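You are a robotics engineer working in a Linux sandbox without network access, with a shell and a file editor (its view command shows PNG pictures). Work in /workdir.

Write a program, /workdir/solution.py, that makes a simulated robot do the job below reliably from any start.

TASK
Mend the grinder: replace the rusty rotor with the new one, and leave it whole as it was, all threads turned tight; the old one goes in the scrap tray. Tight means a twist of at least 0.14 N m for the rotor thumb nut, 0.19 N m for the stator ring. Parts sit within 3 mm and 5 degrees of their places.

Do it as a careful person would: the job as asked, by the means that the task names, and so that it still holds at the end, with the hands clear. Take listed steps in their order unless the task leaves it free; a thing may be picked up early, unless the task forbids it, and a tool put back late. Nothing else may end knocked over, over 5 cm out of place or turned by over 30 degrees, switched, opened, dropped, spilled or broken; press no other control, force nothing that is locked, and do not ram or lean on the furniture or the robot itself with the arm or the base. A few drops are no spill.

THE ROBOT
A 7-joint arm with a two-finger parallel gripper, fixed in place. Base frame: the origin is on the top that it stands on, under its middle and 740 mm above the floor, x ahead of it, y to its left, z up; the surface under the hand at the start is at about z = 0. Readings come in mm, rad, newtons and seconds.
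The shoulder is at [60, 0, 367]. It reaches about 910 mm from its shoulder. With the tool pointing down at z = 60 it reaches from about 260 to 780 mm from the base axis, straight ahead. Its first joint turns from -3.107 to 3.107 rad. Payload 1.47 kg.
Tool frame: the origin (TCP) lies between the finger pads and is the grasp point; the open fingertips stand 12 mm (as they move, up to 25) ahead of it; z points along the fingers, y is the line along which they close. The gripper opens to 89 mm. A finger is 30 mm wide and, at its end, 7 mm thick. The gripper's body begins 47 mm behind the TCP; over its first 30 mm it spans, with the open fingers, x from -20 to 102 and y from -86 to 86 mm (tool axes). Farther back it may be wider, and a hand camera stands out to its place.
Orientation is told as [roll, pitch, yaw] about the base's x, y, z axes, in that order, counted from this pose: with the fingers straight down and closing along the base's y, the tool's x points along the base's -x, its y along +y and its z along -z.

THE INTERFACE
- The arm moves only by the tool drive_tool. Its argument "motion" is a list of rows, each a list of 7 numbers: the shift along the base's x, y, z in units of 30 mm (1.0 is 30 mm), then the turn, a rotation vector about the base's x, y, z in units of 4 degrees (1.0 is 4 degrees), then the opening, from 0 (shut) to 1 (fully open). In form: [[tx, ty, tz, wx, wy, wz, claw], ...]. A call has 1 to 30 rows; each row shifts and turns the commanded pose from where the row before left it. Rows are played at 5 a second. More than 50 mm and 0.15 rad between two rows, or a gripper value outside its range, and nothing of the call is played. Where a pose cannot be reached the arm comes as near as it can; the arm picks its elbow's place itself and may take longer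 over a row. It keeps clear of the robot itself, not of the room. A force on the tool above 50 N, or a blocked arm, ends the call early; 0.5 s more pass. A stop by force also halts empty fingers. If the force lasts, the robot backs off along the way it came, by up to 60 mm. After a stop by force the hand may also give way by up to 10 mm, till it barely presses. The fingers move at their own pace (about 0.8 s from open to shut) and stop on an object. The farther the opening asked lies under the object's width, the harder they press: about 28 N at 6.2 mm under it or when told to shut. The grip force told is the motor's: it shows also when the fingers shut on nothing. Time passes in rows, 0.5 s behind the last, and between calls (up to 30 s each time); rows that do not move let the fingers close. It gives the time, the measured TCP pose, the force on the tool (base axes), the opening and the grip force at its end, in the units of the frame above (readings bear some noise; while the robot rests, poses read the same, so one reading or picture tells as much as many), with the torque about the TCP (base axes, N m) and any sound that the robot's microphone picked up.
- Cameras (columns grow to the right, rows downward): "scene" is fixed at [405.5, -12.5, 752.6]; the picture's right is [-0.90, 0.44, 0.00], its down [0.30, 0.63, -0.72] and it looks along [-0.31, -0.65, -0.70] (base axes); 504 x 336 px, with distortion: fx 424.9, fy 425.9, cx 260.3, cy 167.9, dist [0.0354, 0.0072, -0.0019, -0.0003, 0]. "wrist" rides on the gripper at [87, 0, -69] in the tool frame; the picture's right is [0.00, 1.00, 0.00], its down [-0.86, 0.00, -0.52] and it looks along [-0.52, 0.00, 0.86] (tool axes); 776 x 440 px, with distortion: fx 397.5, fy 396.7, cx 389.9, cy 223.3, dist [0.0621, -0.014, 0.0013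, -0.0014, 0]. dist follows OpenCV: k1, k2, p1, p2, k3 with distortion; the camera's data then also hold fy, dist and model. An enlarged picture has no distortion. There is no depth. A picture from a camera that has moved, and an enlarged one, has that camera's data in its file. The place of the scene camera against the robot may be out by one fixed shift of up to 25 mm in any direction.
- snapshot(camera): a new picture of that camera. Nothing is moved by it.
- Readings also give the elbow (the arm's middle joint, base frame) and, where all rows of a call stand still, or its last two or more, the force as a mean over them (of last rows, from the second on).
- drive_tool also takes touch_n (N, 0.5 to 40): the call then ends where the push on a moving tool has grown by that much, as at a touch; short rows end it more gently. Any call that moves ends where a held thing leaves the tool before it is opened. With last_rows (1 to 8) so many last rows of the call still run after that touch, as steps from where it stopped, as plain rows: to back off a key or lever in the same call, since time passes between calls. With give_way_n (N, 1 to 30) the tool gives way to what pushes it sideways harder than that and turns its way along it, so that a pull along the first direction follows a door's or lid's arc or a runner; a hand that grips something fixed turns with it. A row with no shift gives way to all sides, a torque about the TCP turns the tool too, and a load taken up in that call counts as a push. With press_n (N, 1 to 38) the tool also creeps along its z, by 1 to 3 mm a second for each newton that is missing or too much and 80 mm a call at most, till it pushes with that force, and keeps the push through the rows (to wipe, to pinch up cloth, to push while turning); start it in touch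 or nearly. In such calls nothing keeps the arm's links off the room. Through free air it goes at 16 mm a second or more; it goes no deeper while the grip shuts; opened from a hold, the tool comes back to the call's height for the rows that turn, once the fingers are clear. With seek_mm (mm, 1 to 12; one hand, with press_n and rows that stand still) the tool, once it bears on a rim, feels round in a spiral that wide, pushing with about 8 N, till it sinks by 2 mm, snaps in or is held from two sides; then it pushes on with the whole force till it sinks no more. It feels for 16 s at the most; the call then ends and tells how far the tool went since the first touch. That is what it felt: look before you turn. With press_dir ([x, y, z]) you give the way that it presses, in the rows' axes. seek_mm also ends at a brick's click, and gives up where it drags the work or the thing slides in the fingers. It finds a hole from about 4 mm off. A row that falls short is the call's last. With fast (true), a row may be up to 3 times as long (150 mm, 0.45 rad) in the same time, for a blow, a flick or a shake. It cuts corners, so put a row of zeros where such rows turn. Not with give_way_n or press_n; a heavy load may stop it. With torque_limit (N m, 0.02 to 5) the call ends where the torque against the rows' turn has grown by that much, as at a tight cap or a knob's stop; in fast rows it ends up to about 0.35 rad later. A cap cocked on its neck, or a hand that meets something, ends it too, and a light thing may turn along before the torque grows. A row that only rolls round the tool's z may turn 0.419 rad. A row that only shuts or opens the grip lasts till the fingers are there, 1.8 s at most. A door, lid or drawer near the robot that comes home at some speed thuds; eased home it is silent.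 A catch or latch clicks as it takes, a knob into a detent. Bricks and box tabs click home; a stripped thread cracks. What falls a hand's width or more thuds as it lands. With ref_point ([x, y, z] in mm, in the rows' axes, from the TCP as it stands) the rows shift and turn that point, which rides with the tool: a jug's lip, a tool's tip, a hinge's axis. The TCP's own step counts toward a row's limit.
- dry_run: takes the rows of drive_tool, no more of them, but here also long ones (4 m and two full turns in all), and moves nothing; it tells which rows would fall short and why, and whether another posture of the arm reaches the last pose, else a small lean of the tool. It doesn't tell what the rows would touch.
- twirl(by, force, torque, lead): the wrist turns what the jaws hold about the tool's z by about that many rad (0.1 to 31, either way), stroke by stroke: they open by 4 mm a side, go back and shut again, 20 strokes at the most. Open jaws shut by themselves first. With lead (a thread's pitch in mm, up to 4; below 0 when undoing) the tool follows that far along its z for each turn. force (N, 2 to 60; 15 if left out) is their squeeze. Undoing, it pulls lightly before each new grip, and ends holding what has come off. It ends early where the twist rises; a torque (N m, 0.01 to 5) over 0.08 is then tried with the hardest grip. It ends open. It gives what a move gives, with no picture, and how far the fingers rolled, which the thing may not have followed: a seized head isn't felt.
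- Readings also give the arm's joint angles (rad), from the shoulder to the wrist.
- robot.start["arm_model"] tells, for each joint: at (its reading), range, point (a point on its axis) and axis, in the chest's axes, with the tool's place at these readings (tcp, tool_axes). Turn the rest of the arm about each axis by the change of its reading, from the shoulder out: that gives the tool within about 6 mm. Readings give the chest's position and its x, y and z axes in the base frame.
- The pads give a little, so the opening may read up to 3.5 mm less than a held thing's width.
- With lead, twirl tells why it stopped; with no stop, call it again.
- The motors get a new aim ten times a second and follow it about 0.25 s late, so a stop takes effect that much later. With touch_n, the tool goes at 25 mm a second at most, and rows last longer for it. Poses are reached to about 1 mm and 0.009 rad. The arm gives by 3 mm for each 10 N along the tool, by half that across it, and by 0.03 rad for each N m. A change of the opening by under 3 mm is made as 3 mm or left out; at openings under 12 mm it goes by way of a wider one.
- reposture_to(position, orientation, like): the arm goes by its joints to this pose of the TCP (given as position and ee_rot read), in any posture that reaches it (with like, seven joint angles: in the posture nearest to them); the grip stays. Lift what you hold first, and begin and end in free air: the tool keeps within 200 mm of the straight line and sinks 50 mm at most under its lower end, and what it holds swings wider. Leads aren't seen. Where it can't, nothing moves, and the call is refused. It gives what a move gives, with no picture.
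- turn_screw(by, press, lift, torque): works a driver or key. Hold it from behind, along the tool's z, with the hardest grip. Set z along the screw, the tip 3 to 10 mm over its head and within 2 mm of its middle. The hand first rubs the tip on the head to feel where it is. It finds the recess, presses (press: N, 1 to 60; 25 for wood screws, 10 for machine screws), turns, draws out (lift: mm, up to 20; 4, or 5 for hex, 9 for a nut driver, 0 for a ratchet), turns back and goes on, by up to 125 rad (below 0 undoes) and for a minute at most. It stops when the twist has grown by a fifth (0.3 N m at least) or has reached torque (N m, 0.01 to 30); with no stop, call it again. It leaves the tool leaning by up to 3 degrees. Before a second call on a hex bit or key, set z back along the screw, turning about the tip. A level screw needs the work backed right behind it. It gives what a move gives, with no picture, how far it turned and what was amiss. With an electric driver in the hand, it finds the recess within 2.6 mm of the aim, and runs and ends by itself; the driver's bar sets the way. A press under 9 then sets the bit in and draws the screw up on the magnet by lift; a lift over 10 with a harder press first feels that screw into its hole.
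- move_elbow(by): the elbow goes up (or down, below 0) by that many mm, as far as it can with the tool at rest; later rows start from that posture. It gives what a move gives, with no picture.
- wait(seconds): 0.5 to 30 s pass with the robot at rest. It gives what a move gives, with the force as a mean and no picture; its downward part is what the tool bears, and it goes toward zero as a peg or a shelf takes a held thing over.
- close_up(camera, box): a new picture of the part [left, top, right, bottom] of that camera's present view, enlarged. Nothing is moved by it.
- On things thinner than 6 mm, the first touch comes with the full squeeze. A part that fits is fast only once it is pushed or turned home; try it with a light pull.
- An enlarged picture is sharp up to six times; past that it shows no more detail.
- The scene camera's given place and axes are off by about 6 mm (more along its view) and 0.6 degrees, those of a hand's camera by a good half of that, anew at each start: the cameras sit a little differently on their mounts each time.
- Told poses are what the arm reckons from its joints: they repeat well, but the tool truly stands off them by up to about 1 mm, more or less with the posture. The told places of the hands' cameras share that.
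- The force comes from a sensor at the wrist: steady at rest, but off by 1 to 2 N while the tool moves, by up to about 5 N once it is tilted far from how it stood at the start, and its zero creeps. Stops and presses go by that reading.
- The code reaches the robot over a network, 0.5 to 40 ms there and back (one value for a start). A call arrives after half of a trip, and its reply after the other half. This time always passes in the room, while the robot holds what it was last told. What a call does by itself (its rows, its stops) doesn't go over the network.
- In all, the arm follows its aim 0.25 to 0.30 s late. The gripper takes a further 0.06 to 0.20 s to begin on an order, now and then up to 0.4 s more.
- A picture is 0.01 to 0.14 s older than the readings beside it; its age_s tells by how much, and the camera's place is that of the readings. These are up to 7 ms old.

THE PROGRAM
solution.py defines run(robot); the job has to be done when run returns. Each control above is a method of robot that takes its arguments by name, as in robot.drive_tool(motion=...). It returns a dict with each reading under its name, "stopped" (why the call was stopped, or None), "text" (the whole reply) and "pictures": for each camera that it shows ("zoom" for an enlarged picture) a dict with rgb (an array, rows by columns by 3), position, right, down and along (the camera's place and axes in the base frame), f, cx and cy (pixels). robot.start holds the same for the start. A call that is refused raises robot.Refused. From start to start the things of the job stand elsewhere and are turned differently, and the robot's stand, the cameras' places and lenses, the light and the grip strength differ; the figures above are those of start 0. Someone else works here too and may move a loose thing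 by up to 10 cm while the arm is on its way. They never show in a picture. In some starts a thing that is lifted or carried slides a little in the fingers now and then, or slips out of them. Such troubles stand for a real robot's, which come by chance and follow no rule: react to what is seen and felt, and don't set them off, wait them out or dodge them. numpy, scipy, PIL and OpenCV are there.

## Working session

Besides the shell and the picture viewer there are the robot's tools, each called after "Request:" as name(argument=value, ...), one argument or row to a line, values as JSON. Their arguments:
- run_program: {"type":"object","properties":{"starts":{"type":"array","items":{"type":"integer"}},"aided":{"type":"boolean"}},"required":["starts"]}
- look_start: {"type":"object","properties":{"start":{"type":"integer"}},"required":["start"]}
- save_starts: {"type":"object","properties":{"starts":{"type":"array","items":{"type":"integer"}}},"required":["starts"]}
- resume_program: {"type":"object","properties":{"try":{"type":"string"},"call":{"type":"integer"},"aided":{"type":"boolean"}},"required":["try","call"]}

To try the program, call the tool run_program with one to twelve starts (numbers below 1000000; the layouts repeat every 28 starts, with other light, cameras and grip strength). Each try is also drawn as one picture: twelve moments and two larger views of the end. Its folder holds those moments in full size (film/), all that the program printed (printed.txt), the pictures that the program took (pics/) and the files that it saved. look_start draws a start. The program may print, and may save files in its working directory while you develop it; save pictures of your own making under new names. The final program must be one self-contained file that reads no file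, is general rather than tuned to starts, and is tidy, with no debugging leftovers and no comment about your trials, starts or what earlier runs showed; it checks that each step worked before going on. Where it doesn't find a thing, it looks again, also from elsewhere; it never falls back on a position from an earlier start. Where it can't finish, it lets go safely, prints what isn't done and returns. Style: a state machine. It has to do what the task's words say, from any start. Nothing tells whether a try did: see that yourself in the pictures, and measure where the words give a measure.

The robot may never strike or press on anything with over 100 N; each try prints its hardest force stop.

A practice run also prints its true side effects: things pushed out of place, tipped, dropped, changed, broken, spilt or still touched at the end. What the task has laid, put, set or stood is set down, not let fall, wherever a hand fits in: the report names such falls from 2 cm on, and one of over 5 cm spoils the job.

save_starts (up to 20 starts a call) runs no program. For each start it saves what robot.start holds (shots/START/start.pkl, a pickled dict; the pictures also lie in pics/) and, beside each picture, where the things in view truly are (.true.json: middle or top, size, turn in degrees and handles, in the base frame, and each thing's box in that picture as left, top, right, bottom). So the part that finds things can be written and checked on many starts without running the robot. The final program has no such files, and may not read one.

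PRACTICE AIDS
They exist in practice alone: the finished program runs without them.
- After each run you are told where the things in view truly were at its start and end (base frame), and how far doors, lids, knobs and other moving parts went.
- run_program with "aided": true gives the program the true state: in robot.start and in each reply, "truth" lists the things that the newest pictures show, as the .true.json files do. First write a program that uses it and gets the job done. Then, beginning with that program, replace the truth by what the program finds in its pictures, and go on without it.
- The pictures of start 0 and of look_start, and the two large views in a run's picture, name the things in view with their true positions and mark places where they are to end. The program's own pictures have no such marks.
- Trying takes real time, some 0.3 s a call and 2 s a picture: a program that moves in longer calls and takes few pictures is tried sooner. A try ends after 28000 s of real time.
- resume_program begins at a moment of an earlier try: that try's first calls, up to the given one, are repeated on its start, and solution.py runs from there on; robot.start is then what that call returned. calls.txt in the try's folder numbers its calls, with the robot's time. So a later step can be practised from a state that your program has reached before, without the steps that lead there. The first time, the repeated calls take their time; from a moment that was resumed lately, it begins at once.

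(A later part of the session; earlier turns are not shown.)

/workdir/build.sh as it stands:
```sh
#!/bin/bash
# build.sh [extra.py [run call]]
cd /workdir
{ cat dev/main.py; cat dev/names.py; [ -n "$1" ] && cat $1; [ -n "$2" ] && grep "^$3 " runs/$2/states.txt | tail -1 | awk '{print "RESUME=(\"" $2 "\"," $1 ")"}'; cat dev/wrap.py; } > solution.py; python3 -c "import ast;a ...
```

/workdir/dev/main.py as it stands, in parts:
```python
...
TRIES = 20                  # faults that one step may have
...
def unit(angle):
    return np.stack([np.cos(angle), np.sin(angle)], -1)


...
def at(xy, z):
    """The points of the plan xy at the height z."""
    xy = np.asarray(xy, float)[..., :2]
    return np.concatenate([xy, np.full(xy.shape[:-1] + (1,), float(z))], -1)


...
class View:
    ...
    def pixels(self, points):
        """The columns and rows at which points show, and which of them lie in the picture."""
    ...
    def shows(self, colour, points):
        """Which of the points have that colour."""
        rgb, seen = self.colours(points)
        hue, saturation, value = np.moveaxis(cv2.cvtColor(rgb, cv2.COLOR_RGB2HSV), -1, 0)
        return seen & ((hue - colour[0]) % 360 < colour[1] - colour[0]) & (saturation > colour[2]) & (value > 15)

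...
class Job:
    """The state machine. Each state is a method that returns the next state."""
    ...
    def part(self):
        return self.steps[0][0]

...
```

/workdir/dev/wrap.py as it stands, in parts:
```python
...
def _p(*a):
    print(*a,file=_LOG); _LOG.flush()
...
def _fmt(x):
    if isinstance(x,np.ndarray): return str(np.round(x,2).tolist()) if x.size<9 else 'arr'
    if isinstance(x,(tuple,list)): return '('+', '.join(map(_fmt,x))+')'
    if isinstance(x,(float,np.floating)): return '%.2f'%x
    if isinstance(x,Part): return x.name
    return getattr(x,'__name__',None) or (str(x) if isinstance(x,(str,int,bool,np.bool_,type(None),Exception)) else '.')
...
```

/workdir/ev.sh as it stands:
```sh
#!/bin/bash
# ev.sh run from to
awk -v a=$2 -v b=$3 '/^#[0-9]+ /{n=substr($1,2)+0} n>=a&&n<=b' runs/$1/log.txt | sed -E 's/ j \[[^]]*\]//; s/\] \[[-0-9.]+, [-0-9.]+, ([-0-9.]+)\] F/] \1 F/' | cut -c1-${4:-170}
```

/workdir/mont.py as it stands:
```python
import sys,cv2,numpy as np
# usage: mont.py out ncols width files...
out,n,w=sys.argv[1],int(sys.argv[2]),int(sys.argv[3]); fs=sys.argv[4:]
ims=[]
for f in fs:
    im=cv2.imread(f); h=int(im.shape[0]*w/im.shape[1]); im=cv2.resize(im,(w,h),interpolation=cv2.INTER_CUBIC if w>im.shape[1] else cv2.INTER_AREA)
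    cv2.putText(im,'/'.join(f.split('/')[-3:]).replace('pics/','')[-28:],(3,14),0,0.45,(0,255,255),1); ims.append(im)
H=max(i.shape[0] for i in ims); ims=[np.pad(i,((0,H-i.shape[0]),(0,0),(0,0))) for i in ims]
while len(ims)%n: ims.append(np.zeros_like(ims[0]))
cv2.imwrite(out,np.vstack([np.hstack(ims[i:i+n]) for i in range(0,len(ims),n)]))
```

View /workdir/runs/057_start4/film.png

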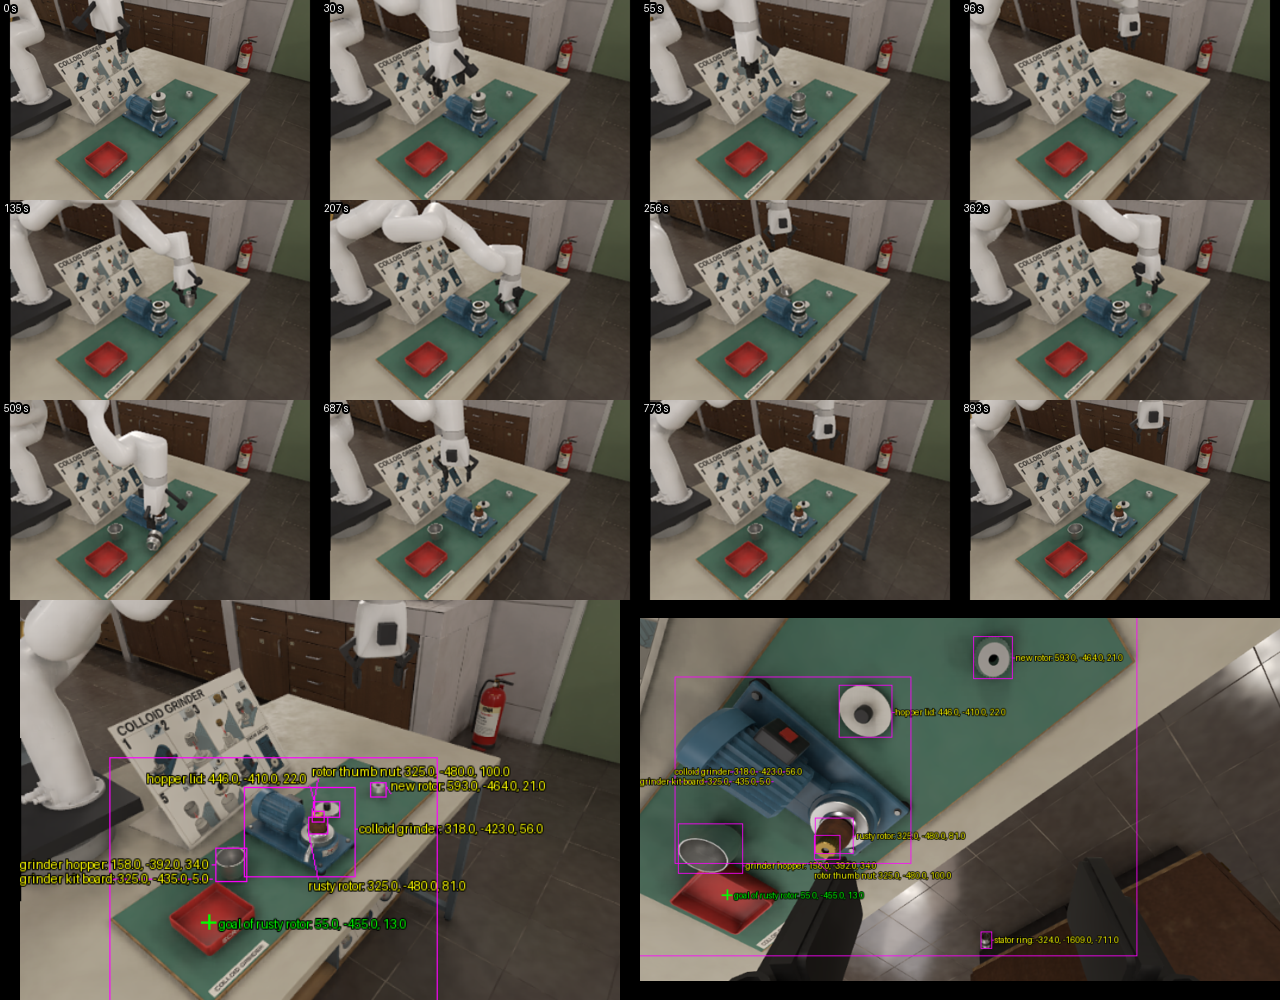

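```bash
cd /workdir && awk 'length>120{print FILENAME": "FNR": "length}' dev/main.py; python3 -m pyflakes dev/main.py 2>&1 | head; grep -nE "open\(|truth|pickle|import os|sleep|TODO|debug|start [0-9]|runs/|tried|trial" dev/main.py; grep -n "print(" dev/main.py; python3 - <<'E'
import ast,re
src=open('/workdir/dev/main.py').read()
t=ast.parse(src)
names=[n.name for n in ast.walk(t) if isinstance(n,(ast.FunctionDef,ast.ClassDef))]
names+=[x.id for n in t.body if isinstance(n,ast.Assign) for tg in n.targets for x in ast.walk(tg) if isinstance(x,ast.Name)]
print('used once:',[n for n in names if len(re.findall(r'\b'+n+r'\b',src))<2])
E
cp dev/main.py dev/main_v8.py && cp dev/main.py solution.py && md5sum solution.py dev/main_v8.py
```

```text
python3.13: No module named pyflakes
731:                + np.maximum(near - distance, 0) / 5 + sum(40 * (apart(spots, tried) < 40) for tried in self.spots))
1366:        print('The grinder is whole and tight with its new rotor; the rusty one lies in the scrap tray.')
1404:            print(f'The hand could not draw back: {fault}.')
1406:        print(f'Not finished: {reason}. Still to do: {left}.')
used once: ['__post_init__']
2eafc1e63b9465ee48998c08ee570328  solution.py
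2eafc1e63b9465ee48998c08ee570328  dev/main_v8.py
```

Request:
run_program(
  starts=[312,313,314,315,316,317,318,319,320,321,322,323],
)

```text
start 312: the program ran to its end; ended at 697 s after 426 calls; force stops 0; side effects: none; picture: runs/058_start312/film.png
truly, at the start (base frame, mm): new rotor middle [593.0, -464.0, 21.0], turned -130.0 degrees; grinder hopper middle [325.0, -480.0, 134.0], turned 0.0 degrees; hopper lid middle [325.0, -480.0, 165.0], turned 0.0 degrees; stator ring middle [325.0, -480.0, 89.0], turned 0.0 degrees; scrap top [55.0, -455.0, 13.0], turned 0.0 degrees; colloid grinder middle [318.0, -423.0, 56.0], turned 0.0 degrees; scrap tray middle [55.0, -455.0, 22.0], turned 0.0 degrees; grinder kit board middle [325.0, -435.0, 5.0], turned 0.0 degrees
truly, at the end (base frame, mm): grinder hopper middle [325.0, -480.0, 134.0], turned 2.0 degrees; hopper lid middle [325.0, -480.0, 165.0], turned 0.0 degrees; stator ring middle [325.0, -480.0, 89.0], turned 77.0 degrees; rusty rotor middle [55.0, -455.0, 25.0], turned -30.0 degrees; scrap top [55.0, -455.0, 13.0], turned 0.0 degrees; colloid grinder middle [318.0, -423.0, 56.0], turned 0.0 degrees; grinder kit board middle [325.0, -435.0, 5.0], turned 0.0 degrees; scrap tray middle [55.0, -455.0, 22.0], turned 0.0 degrees; grinder leaflet middle [345.0, -124.0, 133.0], turned 10.0 degrees
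The grinder is whole and tight with its new rotor; the rusty one lies in the scrap tray.

start 313: the program ran to its end; ended at 512 s after 336 calls; force stops 0; side effects: none; picture: runs/058_start313/film.png
truly, at the start (base frame, mm): new rotor middle [428.0, -298.0, 21.0], turned -22.0 degrees; grinder hopper middle [380.0, -425.0, 134.0], turned 90.0 degrees; hopper lid middle [380.0, -425.0, 165.0], turned 90.0 degrees; stator ring middle [380.0, -425.0, 89.0], turned 90.0 degrees; scrap top [355.0, -695.0, 13.0], turned 90.0 degrees
truly, at the end (base frame, mm): grinder hopper middle [380.0, -425.0, 134.0], turned 90.0 degrees; hopper lid middle [380.0, -425.0, 165.0], turned 90.0 degrees; stator ring middle [380.0, -425.0, 89.0], turned 164.0 degrees; rusty rotor middle [348.0, -679.0, 25.0], turned 74.0 degrees; scrap top [355.0, -695.0, 13.0], turned 90.0 degrees; colloid grinder middle [323.0, -432.0, 56.0], turned 90.0 degrees; grinder kit board middle [335.0, -425.0, 5.0], turned 90.0 degrees; scrap tray middle [355.0, -695.0, 22.0], turned 90.0 degrees; grinder leaflet middle [25.0, -451.0, 133.0], turned 75.0 degrees
The grinder is whole and tight with its new rotor; the rusty one lies in the scrap tray.

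start 314: the program ran to its end; ended at 352 s after 248 calls; force stops 0; side effects: none; picture: runs/058_start314/film.png
truly, at the start (base frame, mm): new rotor middle [368.0, -281.0, 21.0], turned 92.0 degrees; grinder hopper middle [330.0, -525.0, 134.0], turned 90.0 degrees; hopper lid middle [330.0, -525.0, 165.0], turned 90.0 degrees; stator ring middle [330.0, -525.0, 89.0], turned 90.0 degrees; scrap top [305.0, -795.0, 13.0], turned 90.0 degrees; colloid grinder middle [273.0, -532.0, 56.0], turned 90.0 degrees
truly, at the end (base frame, mm): new rotor middle [368.0, -281.0, 21.0], turned 92.0 degrees; grinder hopper middle [275.0, -326.0, 34.0], turned 102.0 degrees; hopper lid middle [258.0, -645.0, 22.0], turned 91.0 degrees; rotor thumb nut middle [353.0, -405.0, 16.0], turned -155.0 degrees; stator ring middle [211.0, -405.0, 39.0], turned 178.0 degrees; rusty rotor middle [415.0, -352.0, 21.0], turned 109.0 degrees; scrap top [305.0, -795.0, 13.0], turned 90.0 degrees; colloid grinder middle [273.0, -532.0, 56.0], turned 90.0 degrees; grinder kit board middle [285.0, -525.0, 5.0], turned 90.0 degrees
Not finished: the rusty rotor did not come down on the board. Still to do: rusty rotor to the tray; new rotor to the grinder; thumb nut to the grinder; stator ring to the grinder; hopper to the grinder; hopper lid to the grinder.

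start 315: the program ran to its end; ended at 519 s after 341 calls; force stops 0; side effects: none; picture: runs/058_start315/film.png
truly, at the start (base frame, mm): new rotor middle [193.0, -355.0, 21.0], turned 124.0 degrees; grinder hopper middle [230.0, -525.0, 134.0], turned 90.0 degrees; hopper lid middle [230.0, -525.0, 165.0], turned 90.0 degrees; stator ring middle [230.0, -525.0, 89.0], turned 90.0 degrees; scrap top [205.0, -795.0, 13.0], turned 90.0 degrees
truly, at the end (base frame, mm): grinder hopper middle [230.0, -525.0, 134.0], turned 94.0 degrees; hopper lid middle [230.0, -525.0, 165.0], turned 93.0 degrees; stator ring middle [230.0, -525.0, 89.0], turned 157.0 degrees; rusty rotor middle [204.0, -779.0, 25.0], turned 86.0 degrees; scrap top [205.0, -795.0, 13.0], turned 90.0 degrees; colloid grinder middle [173.0, -532.0, 56.0], turned 90.0 degrees; grinder kit board middle [185.0, -525.0, 5.0], turned 90.0 degrees; scrap tray middle [205.0, -795.0, 22.0], turned 90.0 degrees; grinder leaflet middle [-104.0, -598.0, 133.0], turned 91.0 degrees
The grinder is whole and tight with its new rotor; the rusty one lies in the scrap tray.

start 316: the program ran to its end; ended at 512 s after 336 calls; force stops 0; side effects: none; picture: runs/058_start316/film.png
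truly, at the start (base frame, mm): new rotor middle [707.0, -82.0, 21.0], turned 113.0 degrees; grinder hopper middle [569.0, -110.0, 134.0], turned 45.0 degrees; hopper lid middle [569.0, -110.0, 165.0], turned 45.0 degrees; stator ring middle [569.0, -110.0, 89.0], turned 45.0 degrees; scrap top [361.0, -283.0, 13.0], turned 45.0 degrees; scrap tray middle [361.0, -283.0, 22.0], turned 45.0 degrees
truly, at the end (base frame, mm): grinder hopper middle [569.0, -110.0, 134.0], turned 45.0 degrees; hopper lid middle [569.0, -110.0, 165.0], turned 46.0 degrees; stator ring middle [569.0, -110.0, 89.0], turned 119.0 degrees; rusty rotor middle [360.0, -282.0, 25.0], turned 14.0 degrees; scrap top [360.0, -283.0, 13.0], turned 45.0 degrees; colloid grinder middle [524.0, -74.0, 56.0], turned 45.0 degrees; grinder kit board middle [537.0, -78.0, 5.0], turned 45.0 degrees; scrap tray middle [360.0, -283.0, 22.0], turned 45.0 degrees; grinder leaflet middle [352.0, 197.0, 133.0], turned 28.0 degrees
The grinder is whole and tight with its new rotor; the rusty one lies in the scrap tray.

start 317: the program ran to its end; ended at 527 s after 332 calls; force stops 0; side effects: none; picture: runs/058_start317/film.png
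truly, at the start (base frame, mm): new rotor middle [483.0, -432.0, 21.0], turned -15.0 degrees; grinder hopper middle [375.0, -530.0, 134.0], turned 0.0 degrees; hopper lid middle [375.0, -530.0, 165.0], turned 0.0 degrees; stator ring middle [375.0, -530.0, 89.0], turned 0.0 degrees; scrap top [105.0, -505.0, 13.0], turned 0.0 degrees; grinder leaflet middle [405.0, -168.0, 133.0], turned -10.0 degrees
truly, at the end (base frame, mm): grinder hopper middle [375.0, -530.0, 134.0], turned 0.0 degrees; hopper lid middle [375.0, -530.0, 165.0], turned 0.0 degrees; stator ring middle [375.0, -530.0, 89.0], turned 57.0 degrees; rusty rotor middle [105.0, -505.0, 25.0], turned -26.0 degrees; scrap top [105.0, -505.0, 13.0], turned 0.0 degrees; colloid grinder middle [368.0, -473.0, 56.0], turned 0.0 degrees; grinder kit board middle [375.0, -485.0, 5.0], turned 0.0 degrees; scrap tray middle [105.0, -505.0, 22.0], turned 0.0 degrees; grinder leaflet middle [405.0, -168.0, 133.0], turned -10.0 degrees
The grinder is whole and tight with its new rotor; the rusty one lies in the scrap tray.

start 318: the program ran to its end; ended at 546 s after 356 calls; force stops 0; side effects: none; picture: runs/058_start318/film.png
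truly, at the start (base frame, mm): new rotor middle [276.0, -260.0, 21.0], turned -59.0 degrees; grinder hopper middle [330.0, -475.0, 134.0], turned 90.0 degrees; hopper lid middle [330.0, -475.0, 165.0], turned 90.0 degrees; stator ring middle [330.0, -475.0, 89.0], turned 90.0 degrees; scrap top [305.0, -745.0, 13.0], turned 90.0 degrees; colloid grinder middle [273.0, -482.0, 56.0], turned 90.0 degrees; grinder kit board middle [285.0, -475.0, 5.0], turned 90.0 degrees
truly, at the end (base frame, mm): grinder hopper middle [331.0, -475.0, 134.0], turned 93.0 degrees; hopper lid middle [331.0, -476.0, 165.0], turned 91.0 degrees; stator ring middle [330.0, -475.0, 89.0], turned 161.0 degrees; rusty rotor middle [302.0, -731.0, 25.0], turned 79.0 degrees; scrap top [305.0, -745.0, 13.0], turned 90.0 degrees; colloid grinder middle [273.0, -482.0, 56.0], turned 90.0 degrees; grinder kit board middle [285.0, -475.0, 5.0], turned 90.0 degrees; scrap tray middle [305.0, -745.0, 22.0], turned 90.0 degrees; grinder leaflet middle [-26.0, -578.0, 133.0], turned 75.0 degrees
The grinder is whole and tight with its new rotor; the rusty one lies in the scrap tray.

start 319: the program ran to its end; ended at 602 s after 405 calls; force stops 0; side effects: none; picture: runs/058_start319/film.png
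truly, at the start (base frame, mm): new rotor middle [270.0, -344.0, 21.0], turned -84.0 degrees; grinder hopper middle [180.0, -525.0, 134.0], turned 90.0 degrees; hopper lid middle [180.0, -525.0, 165.0], turned 90.0 degrees; stator ring middle [180.0, -525.0, 89.0], turned 90.0 degrees; scrap top [155.0, -795.0, 13.0], turned 90.0 degrees
truly, at the end (base frame, mm): grinder hopper middle [180.0, -525.0, 134.0], turned 84.0 degrees; hopper lid middle [180.0, -525.0, 165.0], turned 90.0 degrees; stator ring middle [180.0, -525.0, 89.0], turned 165.0 degrees; rusty rotor middle [154.0, -777.0, 25.0], turned 82.0 degrees; scrap top [155.0, -795.0, 13.0], turned 90.0 degrees; colloid grinder middle [123.0, -532.0, 56.0], turned 90.0 degrees; grinder kit board middle [135.0, -525.0, 5.0], turned 90.0 degrees; grinder leaflet middle [-153.0, -505.0, 133.0], turned 98.0 degrees; scrap tray middle [155.0, -795.0, 22.0], turned 90.0 degrees
The grinder is whole and tight with its new rotor; the rusty one lies in the scrap tray.

start 320: the program ran to its end; ended at 559 s after 364 calls; force stops 0; side effects: none; picture: runs/058_start320/film.png
truly, at the start (base frame, mm): new rotor middle [484.0, 527.0, 21.0], turned 109.0 degrees; grinder hopper middle [580.0, 425.0, 134.0], turned 90.0 degrees; hopper lid middle [580.0, 425.0, 165.0], turned 90.0 degrees; stator ring middle [580.0, 425.0, 89.0], turned 90.0 degrees; scrap top [555.0, 155.0, 13.0], turned 90.0 degrees; grinder leaflet middle [205.0, 367.0, 133.0], turned 92.0 degrees
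truly, at the end (base frame, mm): grinder hopper middle [580.0, 424.0, 134.0], turned 90.0 degrees; hopper lid middle [580.0, 424.0, 165.0], turned 90.0 degrees; stator ring middle [580.0, 425.0, 89.0], turned 157.0 degrees; rusty rotor middle [555.0, 154.0, 25.0], turned 68.0 degrees; scrap top [555.0, 155.0, 13.0], turned 90.0 degrees; colloid grinder middle [523.0, 418.0, 56.0], turned 90.0 degrees; grinder kit board middle [535.0, 425.0, 5.0], turned 90.0 degrees; scrap tray middle [555.0, 155.0, 22.0], turned 90.0 degrees; grinder leaflet middle [205.0, 367.0, 133.0], turned 92.0 degrees
The grinder is whole and tight with its new rotor; the rusty one lies in the scrap tray.

start 321: the program ran to its end; ended at 531 s after 339 calls; force stops 0; side effects: none; picture: runs/058_start321/film.png
truly, at the start (base frame, mm): new rotor middle [209.0, -267.0, 21.0], turned -10.0 degrees; grinder hopper middle [230.0, -525.0, 134.0], turned 90.0 degrees; hopper lid middle [230.0, -525.0, 165.0], turned 90.0 degrees; stator ring middle [230.0, -525.0, 89.0], turned 90.0 degrees; scrap top [205.0, -795.0, 13.0], turned 90.0 degrees; colloid grinder middle [173.0, -532.0, 56.0], turned 90.0 degrees
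truly, at the end (base frame, mm): grinder hopper middle [231.0, -525.0, 134.0], turned 97.0 degrees; hopper lid middle [231.0, -525.0, 165.0], turned 90.0 degrees; stator ring middle [230.0, -525.0, 89.0], turned 161.0 degrees; rusty rotor middle [203.0, -779.0, 25.0], turned 86.0 degrees; scrap top [205.0, -795.0, 13.0], turned 90.0 degrees; colloid grinder middle [173.0, -532.0, 56.0], turned 90.0 degrees; grinder kit board middle [185.0, -525.0, 5.0], turned 90.0 degrees; scrap tray middle [205.0, -795.0, 22.0], turned 90.0 degrees
The grinder is whole and tight with its new rotor; the rusty one lies in the scrap tray.

start 322: the program ran to its end; ended at 528 s after 340 calls; force stops 0; side effects: none; picture: runs/058_start322/film.png
truly, at the start (base frame, mm): new rotor middle [284.0, -269.0, 21.0], turned 65.0 degrees; grinder hopper middle [380.0, -425.0, 134.0], turned 90.0 degrees; hopper lid middle [380.0, -425.0, 165.0], turned 90.0 degrees; stator ring middle [380.0, -425.0, 89.0], turned 90.0 degrees; scrap top [355.0, -695.0, 13.0], turned 90.0 degrees; grinder leaflet middle [43.0, -506.0, 133.0], turned 87.0 degrees
truly, at the end (base frame, mm): grinder hopper middle [381.0, -425.0, 134.0], turned 90.0 degrees; hopper lid middle [380.0, -425.0, 165.0], turned 90.0 degrees; stator ring middle [380.0, -425.0, 89.0], turned 153.0 degrees; rusty rotor middle [348.0, -680.0, 25.0], turned 74.0 degrees; scrap top [355.0, -695.0, 13.0], turned 90.0 degrees; colloid grinder middle [323.0, -432.0, 56.0], turned 90.0 degrees; grinder kit board middle [335.0, -425.0, 5.0], turned 90.0 degrees; scrap tray middle [355.0, -695.0, 22.0], turned 90.0 degrees; grinder leaflet middle [43.0, -506.0, 133.0], turned 87.0 degrees
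The grinder is whole and tight with its new rotor; the rusty one lies in the scrap tray.

start 323: the program ran to its end; ended at 516 s after 338 calls; force stops 0; side effects: none; picture: runs/058_start323/film.png
truly, at the start (base frame, mm): new rotor middle [245.0, -277.0, 21.0], turned -130.0 degrees; grinder hopper middle [280.0, -475.0, 134.0], turned 90.0 degrees; hopper lid middle [280.0, -475.0, 165.0], turned 90.0 degrees; stator ring middle [280.0, -475.0, 89.0], turned 90.0 degrees; scrap top [255.0, -745.0, 13.0], turned 90.0 degrees; colloid grinder middle [223.0, -482.0, 56.0], turned 90.0 degrees
truly, at the end (base frame, mm): grinder hopper middle [280.0, -475.0, 134.0], turned 91.0 degrees; hopper lid middle [280.0, -476.0, 165.0], turned 90.0 degrees; stator ring middle [280.0, -475.0, 89.0], turned 167.0 degrees; rusty rotor middle [252.0, -729.0, 25.0], turned 81.0 degrees; scrap top [255.0, -745.0, 13.0], turned 90.0 degrees; colloid grinder middle [223.0, -482.0, 56.0], turned 90.0 degrees; grinder kit board middle [235.0, -475.0, 5.0], turned 90.0 degrees; scrap tray middle [255.0, -745.0, 22.0], turned 90.0 degrees
The grinder is whole and tight with its new rotor; the rusty one lies in the scrap tray.
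```

View /workdir/runs/058_start314/film.png

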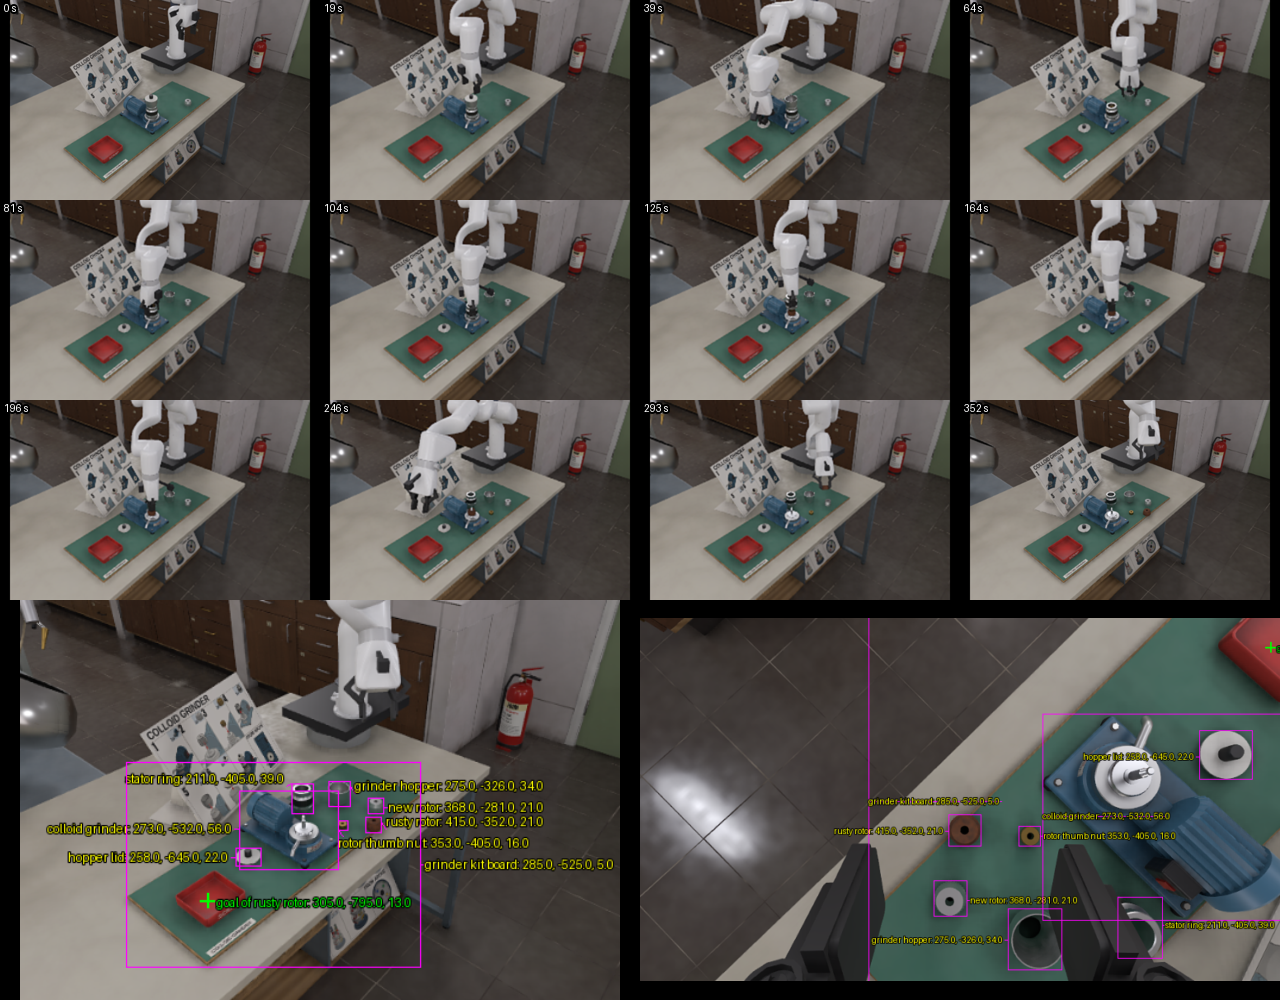

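```bash
cd /workdir && ls runs/058_start314 runs/058_start314/pics | head -90 | tr '\n' ' '; echo; sed -n '150,250p' runs/058_start314/calls.txt | cut -c1-200
```

```text
runs/058_start314: calls.txt film film.png pics printed.txt solution.py  runs/058_start314/pics: 000_scene.json 000_scene.png 000_wrist.json 000_wrist.png 002_scene.json 002_scene.png 005_wrist.json 005_wrist.png 009_wrist.json 009_wrist.png 012_wrist.json 012_wrist.png 016_wrist.json 016_wrist.png 019_wrist.json 019_wrist.png 023_wrist.json 023_wrist.png 026_wrist.json 026_wrist.png 030_wrist.json 030_wrist.png 033_wrist.json 033_wrist.png 038_wrist.json 038_wrist.png 042_wrist.json 042_wrist.png 049_wrist.json 049_wrist.png 053_wrist.json 053_wrist.png 058_wrist.json 058_wrist.png 062_wrist.json 062_wrist.png 070_wrist.json 070_wrist.png 075_wrist.json 075_wrist.png 080_wrist.json 080_wrist.png 111_wrist.json 111_wrist.png 118_wrist.json 118_wrist.png 125_wrist.json 125_wrist.png 129_wrist.json 129_wrist.png 183_wrist.json 183_wrist.png 189_wrist.json 189_wrist.png 194_wrist.json 194_wrist.png 198_wrist.json 198_wrist.png 202_wrist.json 202_wrist.png 206_wrist.json 206_wrist.png 210_wrist.json 210_wrist.png 214_wrist.json 214_wrist.png 217_wrist.json 217_wrist.png 220_wrist.json 220_wrist.png 223_wrist.json 223_wrist.png 226_wrist.json 226_wrist.png 229_wrist.json 229_wrist.png 233_wrist.json 233_wrist.png 236_wrist.json 236_wrist.png 239_wrist.json 
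150 229.8 s drive_tool
151 230.8 s drive_tool
152 233.4 s drive_tool
153 233.4 s snapshot
154 234.8 s drive_tool
155 237.1 s drive_tool
156 238.0 s drive_tool
157 239.3 s drive_tool
158 240.2 s drive_tool
159 240.2 s snapshot
160 241.0 s drive_tool
161 245.7 s drive_tool
162 247.4 s drive_tool
163 247.4 s snapshot
164 249.4 s drive_tool
165 250.3 s drive_tool
166 251.3 s drive_tool
167 251.3 s snapshot
168 252.2 s drive_tool
169 254.3 s drive_tool
170 255.9 s drive_tool
171 255.9 s snapshot
172 258.4 s drive_tool
173 262.5 s drive_tool
174 262.5 s snapshot
175 263.5 s drive_tool
176 270.1 s drive_tool
177 274.0 s drive_tool
178 274.0 s snapshot
179 275.1 s drive_tool
180 276.6 s drive_tool
181 276.6 s snapshot
182 277.6 s drive_tool
183 279.6 s drive_tool
184 279.6 s snapshot
185 280.6 s drive_tool
186 282.2 s drive_tool
187 282.2 s snapshot
188 283.2 s drive_tool
189 284.8 s drive_tool
190 284.8 s snapshot
191 285.9 s drive_tool
192 287.4 s drive_tool
193 287.4 s snapshot
194 288.5 s drive_tool
195 290.0 s drive_tool
196 290.0 s snapshot
197 291.1 s drive_tool
198 292.6 s drive_tool
199 292.6 s snapshot
200 293.7 s drive_tool
201 295.3 s drive_tool
202 295.3 s snapshot
203 296.3 s drive_tool
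204 298.3 s drive_tool
205 298.3 s snapshot
206 299.3 s drive_tool
207 302.2 s drive_tool
208 302.2 s snapshot
209 303.3 s drive_tool
210 305.3 s drive_tool
211 305.3 s snapshot
212 306.3 s drive_tool
213 307.9 s drive_tool
214 307.9 s snapshot
215 309.0 s drive_tool
216 310.6 s drive_tool
217 310.6 s snapshot
218 311.6 s drive_tool
219 314.6 s drive_tool
220 314.6 s snapshot
221 315.7 s drive_tool
222 318.3 s drive_tool
223 318.3 s snapshot
224 319.3 s drive_tool
225 321.5 s drive_tool
226 321.5 s snapshot
227 322.6 s drive_tool
228 325.6 s drive_tool
229 325.6 s snapshot
230 326.6 s drive_tool
231 329.4 s drive_tool
232 329.4 s snapshot
233 330.5 s drive_tool
234 334.5 s drive_tool
235 334.5 s snapshot
236 335.6 s drive_tool
237 337.2 s drive_tool
238 337.2 s snapshot
239 338.2 s drive_tool
240 339.9 s drive_tool
241 339.9 s snapshot
242 340.9 s drive_tool
243 343.9 s drive_tool
244 343.9 s snapshot
245 347.5 s drive_tool
246 348.6 s drive_tool
247 349.7 s drive_tool
248 351.9 s drive_tool
```

```bash
cd /workdir && ls runs/058_start314/pics/*.png | tail -32 | xargs -n1 basename | tr '\n' ' '; P=runs/058_start314/pics; python3 mont.py /tmp/m.png 3 1500 $P/194_wrist.png $P/198_wrist.png $P/202_wrist.png $P/206_wrist.png $P/210_wrist.png $P/214_wrist.png $P/217_wrist.png $P/220_wrist.png $P/223_wrist.png
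```

```text
118_wrist.png 125_wrist.png 129_wrist.png 183_wrist.png 189_wrist.png 194_wrist.png 198_wrist.png 202_wrist.png 206_wrist.png 210_wrist.png 214_wrist.png 217_wrist.png 220_wrist.png 223_wrist.png 226_wrist.png 229_wrist.png 233_wrist.png 236_wrist.png 239_wrist.png 242_wrist.png 245_wrist.png 248_wrist.png 252_wrist.png 255_wrist.png 258_wrist.png 261_wrist.png 265_wrist.png 268_wrist.png 271_wrist.png 274_wrist.png 277_wrist.png 281_wrist.png 
```

View /tmp/m.png

```text
read_image /tmp/m.png failed: ret.returncode=1, ret.stderr=b'convert: the picture is 4500x2550 pixels; each side may be at most 4096\n'
```

```bash
cd /workdir && P=runs/058_start314/pics; python3 mont.py /tmp/m.png 3 500 $P/194_wrist.png $P/198_wrist.png $P/202_wrist.png $P/206_wrist.png $P/210_wrist.png $P/214_wrist.png $P/217_wrist.png $P/220_wrist.png $P/223_wrist.png; md5sum solution.py dev/main.py
```

```text
2eafc1e63b9465ee48998c08ee570328  solution.py
2eafc1e63b9465ee48998c08ee570328  dev/main.py
```

View /tmp/m.png

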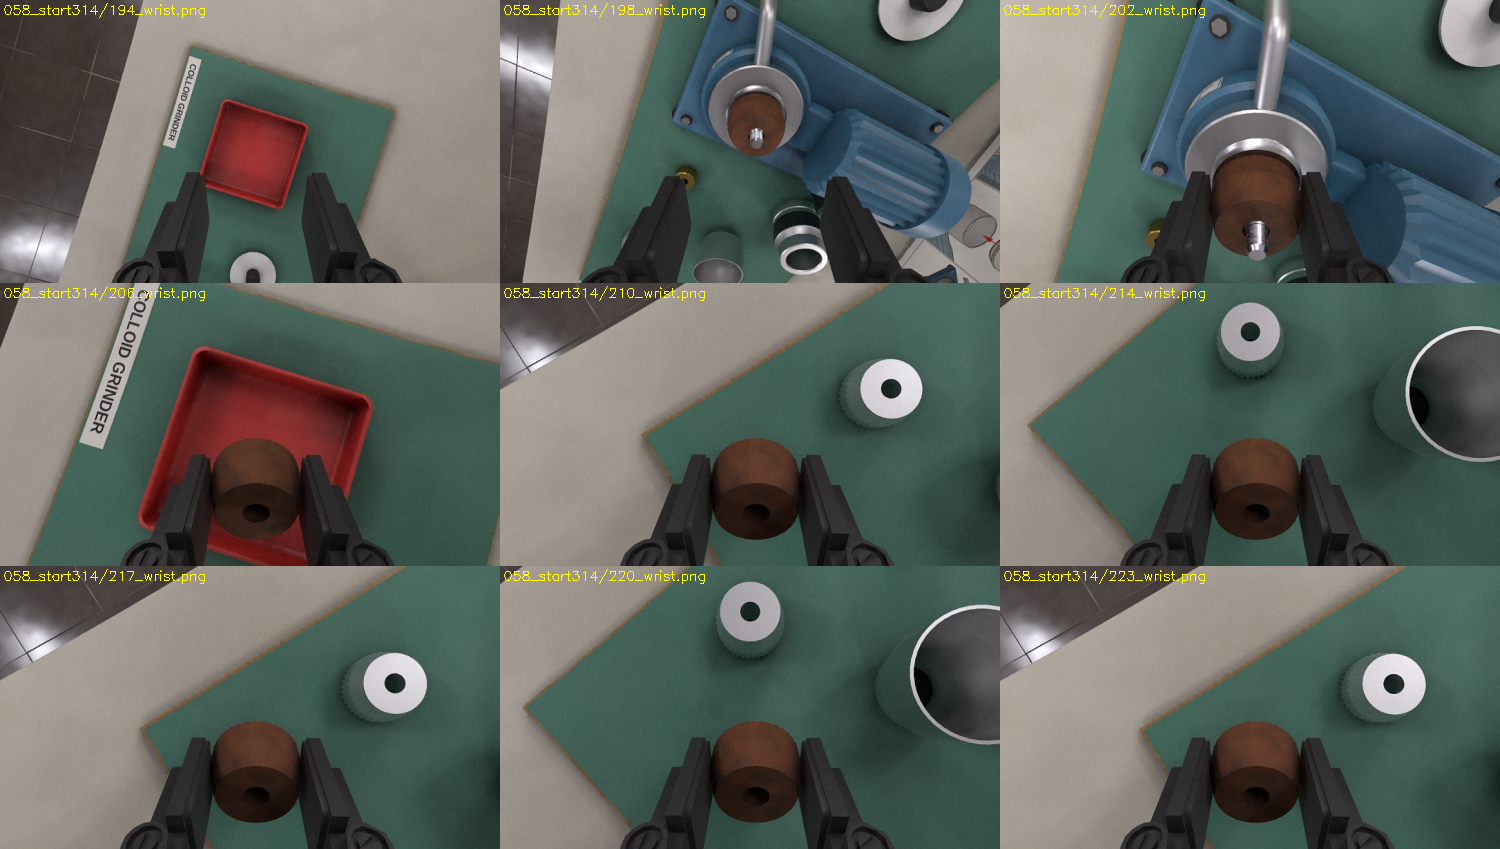

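```bash
cd /workdir && cat > dev/x_floor.py <<'E'

# practice experiment: draws the points that the floor check samples
_fs=Job.floor_shows
def _fs2(self,view,colour,foot,radii):
    ways=unit(self.arm.heading+np.linspace(-1.4,1.4,15))[:,None]
    pts=at(foot[:2]+ways*np.array(radii)[:,None],foot[2]); ok=view.shows(colour,pts); c,r,_=view.pixels(pts)
    img=np.ascontiguousarray(view.rgb[...,::-1].astype(np.uint8))
    for x,y,k in zip(c.ravel(),r.ravel(),ok.ravel()): cv2.circle(img,(int(x),int(y)),3,(0,255,255) if k else (255,0,255),-1)
    cv2.imwrite('floor_%03d.png'%self.robot.n,img)
    _p('   . FLOOR',self.part.name,'share %.2f'%ok.mean(),'z',round(self.arm.aim[2]),'lean %.2f'%self.arm.lean,'hold',_fmt(self.hold))
    return _fs(self,view,colour,foot,radii)
Job.floor_shows=_fs2
def PRE(job):
    job.steps=job.steps[:5]
    global TRIES; TRIES=1
E
./build.sh dev/x_floor.py; cat dev/names.py; grep -n "floor_shows" dev/main.py
```

```text
STATES='find_grinder calibrate_camera survey look_at_tray locate search measure_leaflet take_fallen stand_up grasp unscrew lift park scrap install screw_on tighten check_step finish after_fault recover give_up'
TRACED='expect_part find_standing measure find_tray update_axis parking_spot lower check_hold comes_free floor_shows'
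658:        return 'tray' if self.floor_shows(view, PALE_RED, part.foot, part.radius + np.array([4, 8])) else 'board'
835:    def floor_shows(self, view, colour, foot, radii):
1265:        free = self.floor_shows(self.check_hold(), GREEN, foot, part.radius + np.array([-2, 2]))
1280:        if not self.floor_shows(self.look(), PALE_RED, foot, (35, 45)) or abs(self.lower(aim[2])) > 8:
```

Request:
run_program(
  starts=[314],
  aided=true,
)

```text
start 314: the program ran to its end; ended at 281 s after 185 calls; force stops 0; side effects: none; picture: runs/059_start314/film.png
truly, at the start (base frame, mm): new rotor middle [368.0, -281.0, 21.0], turned 92.0 degrees; grinder hopper middle [330.0, -525.0, 134.0], turned 90.0 degrees; hopper lid middle [330.0, -525.0, 165.0], turned 90.0 degrees; stator ring middle [330.0, -525.0, 89.0], turned 90.0 degrees; scrap top [305.0, -795.0, 13.0], turned 90.0 degrees; colloid grinder middle [273.0, -532.0, 56.0], turned 90.0 degrees
truly, at the end (base frame, mm): new rotor middle [368.0, -281.0, 21.0], turned 92.0 degrees; grinder hopper middle [276.0, -325.0, 34.0], turned 102.0 degrees; hopper lid middle [259.0, -644.0, 22.0], turned 91.0 degrees; rotor thumb nut middle [355.0, -404.0, 16.0], turned -152.0 degrees; stator ring middle [211.0, -404.0, 39.0], turned 177.0 degrees; rusty rotor middle [312.0, -234.0, 21.0], turned 120.0 degrees; scrap top [305.0, -795.0, 13.0], turned 90.0 degrees; colloid grinder middle [273.0, -532.0, 56.0], turned 90.0 degrees; grinder kit board middle [285.0, -525.0, 5.0], turned 90.0 degrees
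Not finished: the rusty rotor did not come down on the board. Still to do: rusty rotor to the tray.
t 280 rusty rotor#168:the rusty rotor did not come down in the tray; rusty rotor#172:the rusty rotor did not come down on the boar; rusty rotor#175:the rusty rotor did not come down on the boar; rusty rotor
```

```bash
cd /workdir && grep -E "FLOOR" runs/059_start314/log.txt; ./ev.sh 059_start314 160 176 200; ls runs/059_start314; R=runs/059_start314; python3 mont.py /tmp/m.png 2 776 $(ls $R/floor_*.png | tail -6 | head -4)
```

```text
   . FLOOR hopper lid share 1.00 z 72 lean 0.00 hold [-0.51, -0.0, 35.8]
   . FLOOR hopper lid share 0.00 z 120 lean 0.00 hold None
   . FLOOR hopper share 1.00 z 86 lean 0.00 hold [0.05, -0.0, 48.84]
   . FLOOR hopper share 0.00 z 134 lean 0.00 hold None
   . FLOOR stator ring share 1.00 z 138 lean 0.00 hold [0.72, -0.0, 40.89]
   . FLOOR stator ring share 0.00 z 144 lean 0.00 hold None
   . FLOOR thumb nut share 1.00 z 65 lean 0.00 hold [1.49, -0.0, 27.62]
   . FLOOR thumb nut share 0.00 z 112 lean 0.00 hold None
   . FLOOR rusty rotor share 0.73 z 82 lean 0.60 hold [0.13, -0.0, 27.55]
   . FLOOR rusty rotor share 0.67 z 71 lean 0.60 hold [-4.25, -0.0, 21.67]
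   . FLOOR rusty rotor share 0.00 z 69 lean 0.60 hold [-5.73, -0.0, 23.44]
   . FLOOR rusty rotor share 0.00 z 71 lean 0.60 hold [-4.02, -0.0, 21.84]
   . FLOOR rusty rotor share 0.00 z 69 lean 0.60 hold [-4.25, -0.0, 21.67]
#160 dr2 t241 [330.6, -524.9, 171.9] 2.051 F [0.11, -0.18, 0.49] Tz 0.01 w 59.5 0 E 583 
   . settle 1 [0.23, -0.05, -0.1]
#161 snapshot wrist 
   . expect_part . 30 -> [330.5, -524.83, 69.0] 
== grasp [rusty rotor]
#162 dr2 t242 [330.6, -525.0, 130.0] 2.049 F [0.1, -0.2, 0.5] Tz 0.01 w 59.5 0 E 568 
#163 dr7 t244 [330.7, -524.7, 96.7] 2.051 F [-0.1, 0.1, 0.1] Tz 0.0 w 59.5 0 E 553 
#164 dr1 t245 [330.6, -524.7, 96.7] 2.049 F [-0.12, 0.08, 0.24] Tz 0.0 w 40.1 28 E 553 
      ~ rusty rotor [331.0, -525.0, 81.0] tilt 0 yaw 90.0 rel [0.4, -0.3, -15.7]
#165 snapshot wrist 
   . measure ((15.92, 24.40), (5.27, 24.40)) [330.55, -524.79, 68.7] -> [330.96, -524.72, 69.15] 
   . check_hold -> . [0.13, -0.0, 27.55]
== lift [rusty rotor]
#166 dr9 t248 [330.7, -524.8, 138.3] 2.051 F [0.1, 0.0, -1.6] Tz 0.0 w 40.1 28 E 571 
      ~ rusty rotor [331.0, -525.0, 123.0] tilt 0 yaw 90.0 rel [0.3, -0.2, -15.3]
== scrap [rusty rotor]
#167 dr19 t252 [299.8, -775.3, 82.2] 1.881 F [1.3, 0.5, -2.0] Tz -0.12 w 39.6 28 E 401 
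      ~ rusty rotor [302.0, -784.0, 69.0] tilt 34 yaw 79.0 rel [2.2, -8.7, -13.2]
#168 snapshot wrist 
   . FLOOR rusty rotor share 0.73 z 82 lean 0.60 hold [0.13, -0.0, 27.55]
   . floor_shows . (-20, 12, 0.30) [299.66, -776.11, 13.0] (35, 45) -> False 
== after_fault [rusty rotor] the rusty rotor did not come down in the tray
== recover [rusty rotor]
#169 dr2 t253 [299.7, -775.3, 89.2] 1.882 F [1.2, 0.3, -2.4] Tz -0.12 w 39.6 28 E 407 
      ~ rusty rotor [302.0, -784.0, 76.0] tilt 34 yaw 79.0 rel [2.3, -8.7, -13.2]
== park [rusty rotor]
   . parking_spot (0.60) -> ([370.37, -196.85, 9.0], -0.57, 0.60) 
#170 dr30 t260 [414.6, -444.6, 79.8] 2.246 F [1.8, 0.2, -1.7] Tz -0.12 w 39.6 28 E 562 
      ~ rusty rotor [420.0, -451.0, 67.0] tilt 34 yaw 100.0 rel [5.4, -6.4, -12.8]
#171 dr17 t264 [356.9, -188.4, 70.4] 2.583 F [1.7, 0.1, -1.5] Tz -0.09 w 39.1 29 E 578 
      ~ rusty rotor [364.0, -193.0, 56.0] tilt 34 yaw 125.0 rel [7.1, -4.6, -14.4]
#172 snapshot wrist 
   . measure ((15.92, 24.40), (5.27, 24.40)) [370.11, -196.78, 47.72] -> [364.54, -192.62, 50.11] 
   . check_hold -> . [-4.25, -0.0, 21.67]
   . FLOOR rusty rotor share 0.67 z 71 lean 0.60 hold [-4.25, -0.0, 21.67]
   . floor_shows . (120, 180, 0.20) [370.37, -196.85, 9.0] [18.0, 22.0] -> False 
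== after_fault [rusty rotor] the rusty rotor did not come down on the board
== recover [rusty rotor]
#173 dr2 t265 [357.2, -188.2, 79.1] 2.583 F [1.9, -0.1, -1.4] Tz -0.09 w 39.1 27 E 588 
      ~ rusty rotor [364.0, -192.0, 65.0] tilt 34 yaw 125.0 rel [6.8, -3.8, -14.1]
== park [rusty rotor]
   . parking_spot (0.60) -> ([306.37, -228.85, 9.0], -0.75, 0.60) 
#174 dr7 t267 [300.0, -223.1, 68.3] 2.402 F [1.7, 0.4, -1.6] Tz -0.13 w 39.1 28 E 568 
      ~ rusty rotor [306.0, -228.0, 54.0] tilt 34 yaw 115.0 rel [6.0, -4.9, -14.3]
#175 snapshot wrist 
   . measure ((15.92, 24.40), (5.27, 24.40)) [306.33, -228.96, 47.98] -> [306.75, -228.15, 45.67] 
   . check_hold -> . [-5.73, -0.0, 23.44]
   . FLOOR rusty rotor share 0.00 z 69 lean 0.60 hold [-5.73, -0.0, 23.44]
   . floor_shows . (120, 180, 0.20) [306.37, -228.85, 9.0] [18.0, 22.0] -> False 
== after_fault [rusty rotor] the rusty rotor did not come down on the board
== recover [rusty rotor]
#176 dr2 t268 [299.9, -222.8, 76.1] 2.404 F [2.2, -0.2, -1.6] Tz -0.11 w 39.1 27 E 579 
      ~ rusty rotor [306.0, -228.0, 62.0] tilt 34 yaw 115.0 rel [6.1, -5.2, -14.1]
== park [rusty rotor]
   . parking_spot (0.60) -> ([370.37, -196.85, 9.0], -0.57, 0.60) 
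calls.txt
film
film.png
floor_036.png
floor_042.png
floor_053.png
floor_059.png
floor_090.png
floor_096.png
floor_148.png
floor_154.png
floor_168.png
floor_172.png
floor_175.png
floor_178.png
floor_181.png
log.txt
pics
printed.txt
solution.py
states.txt
```

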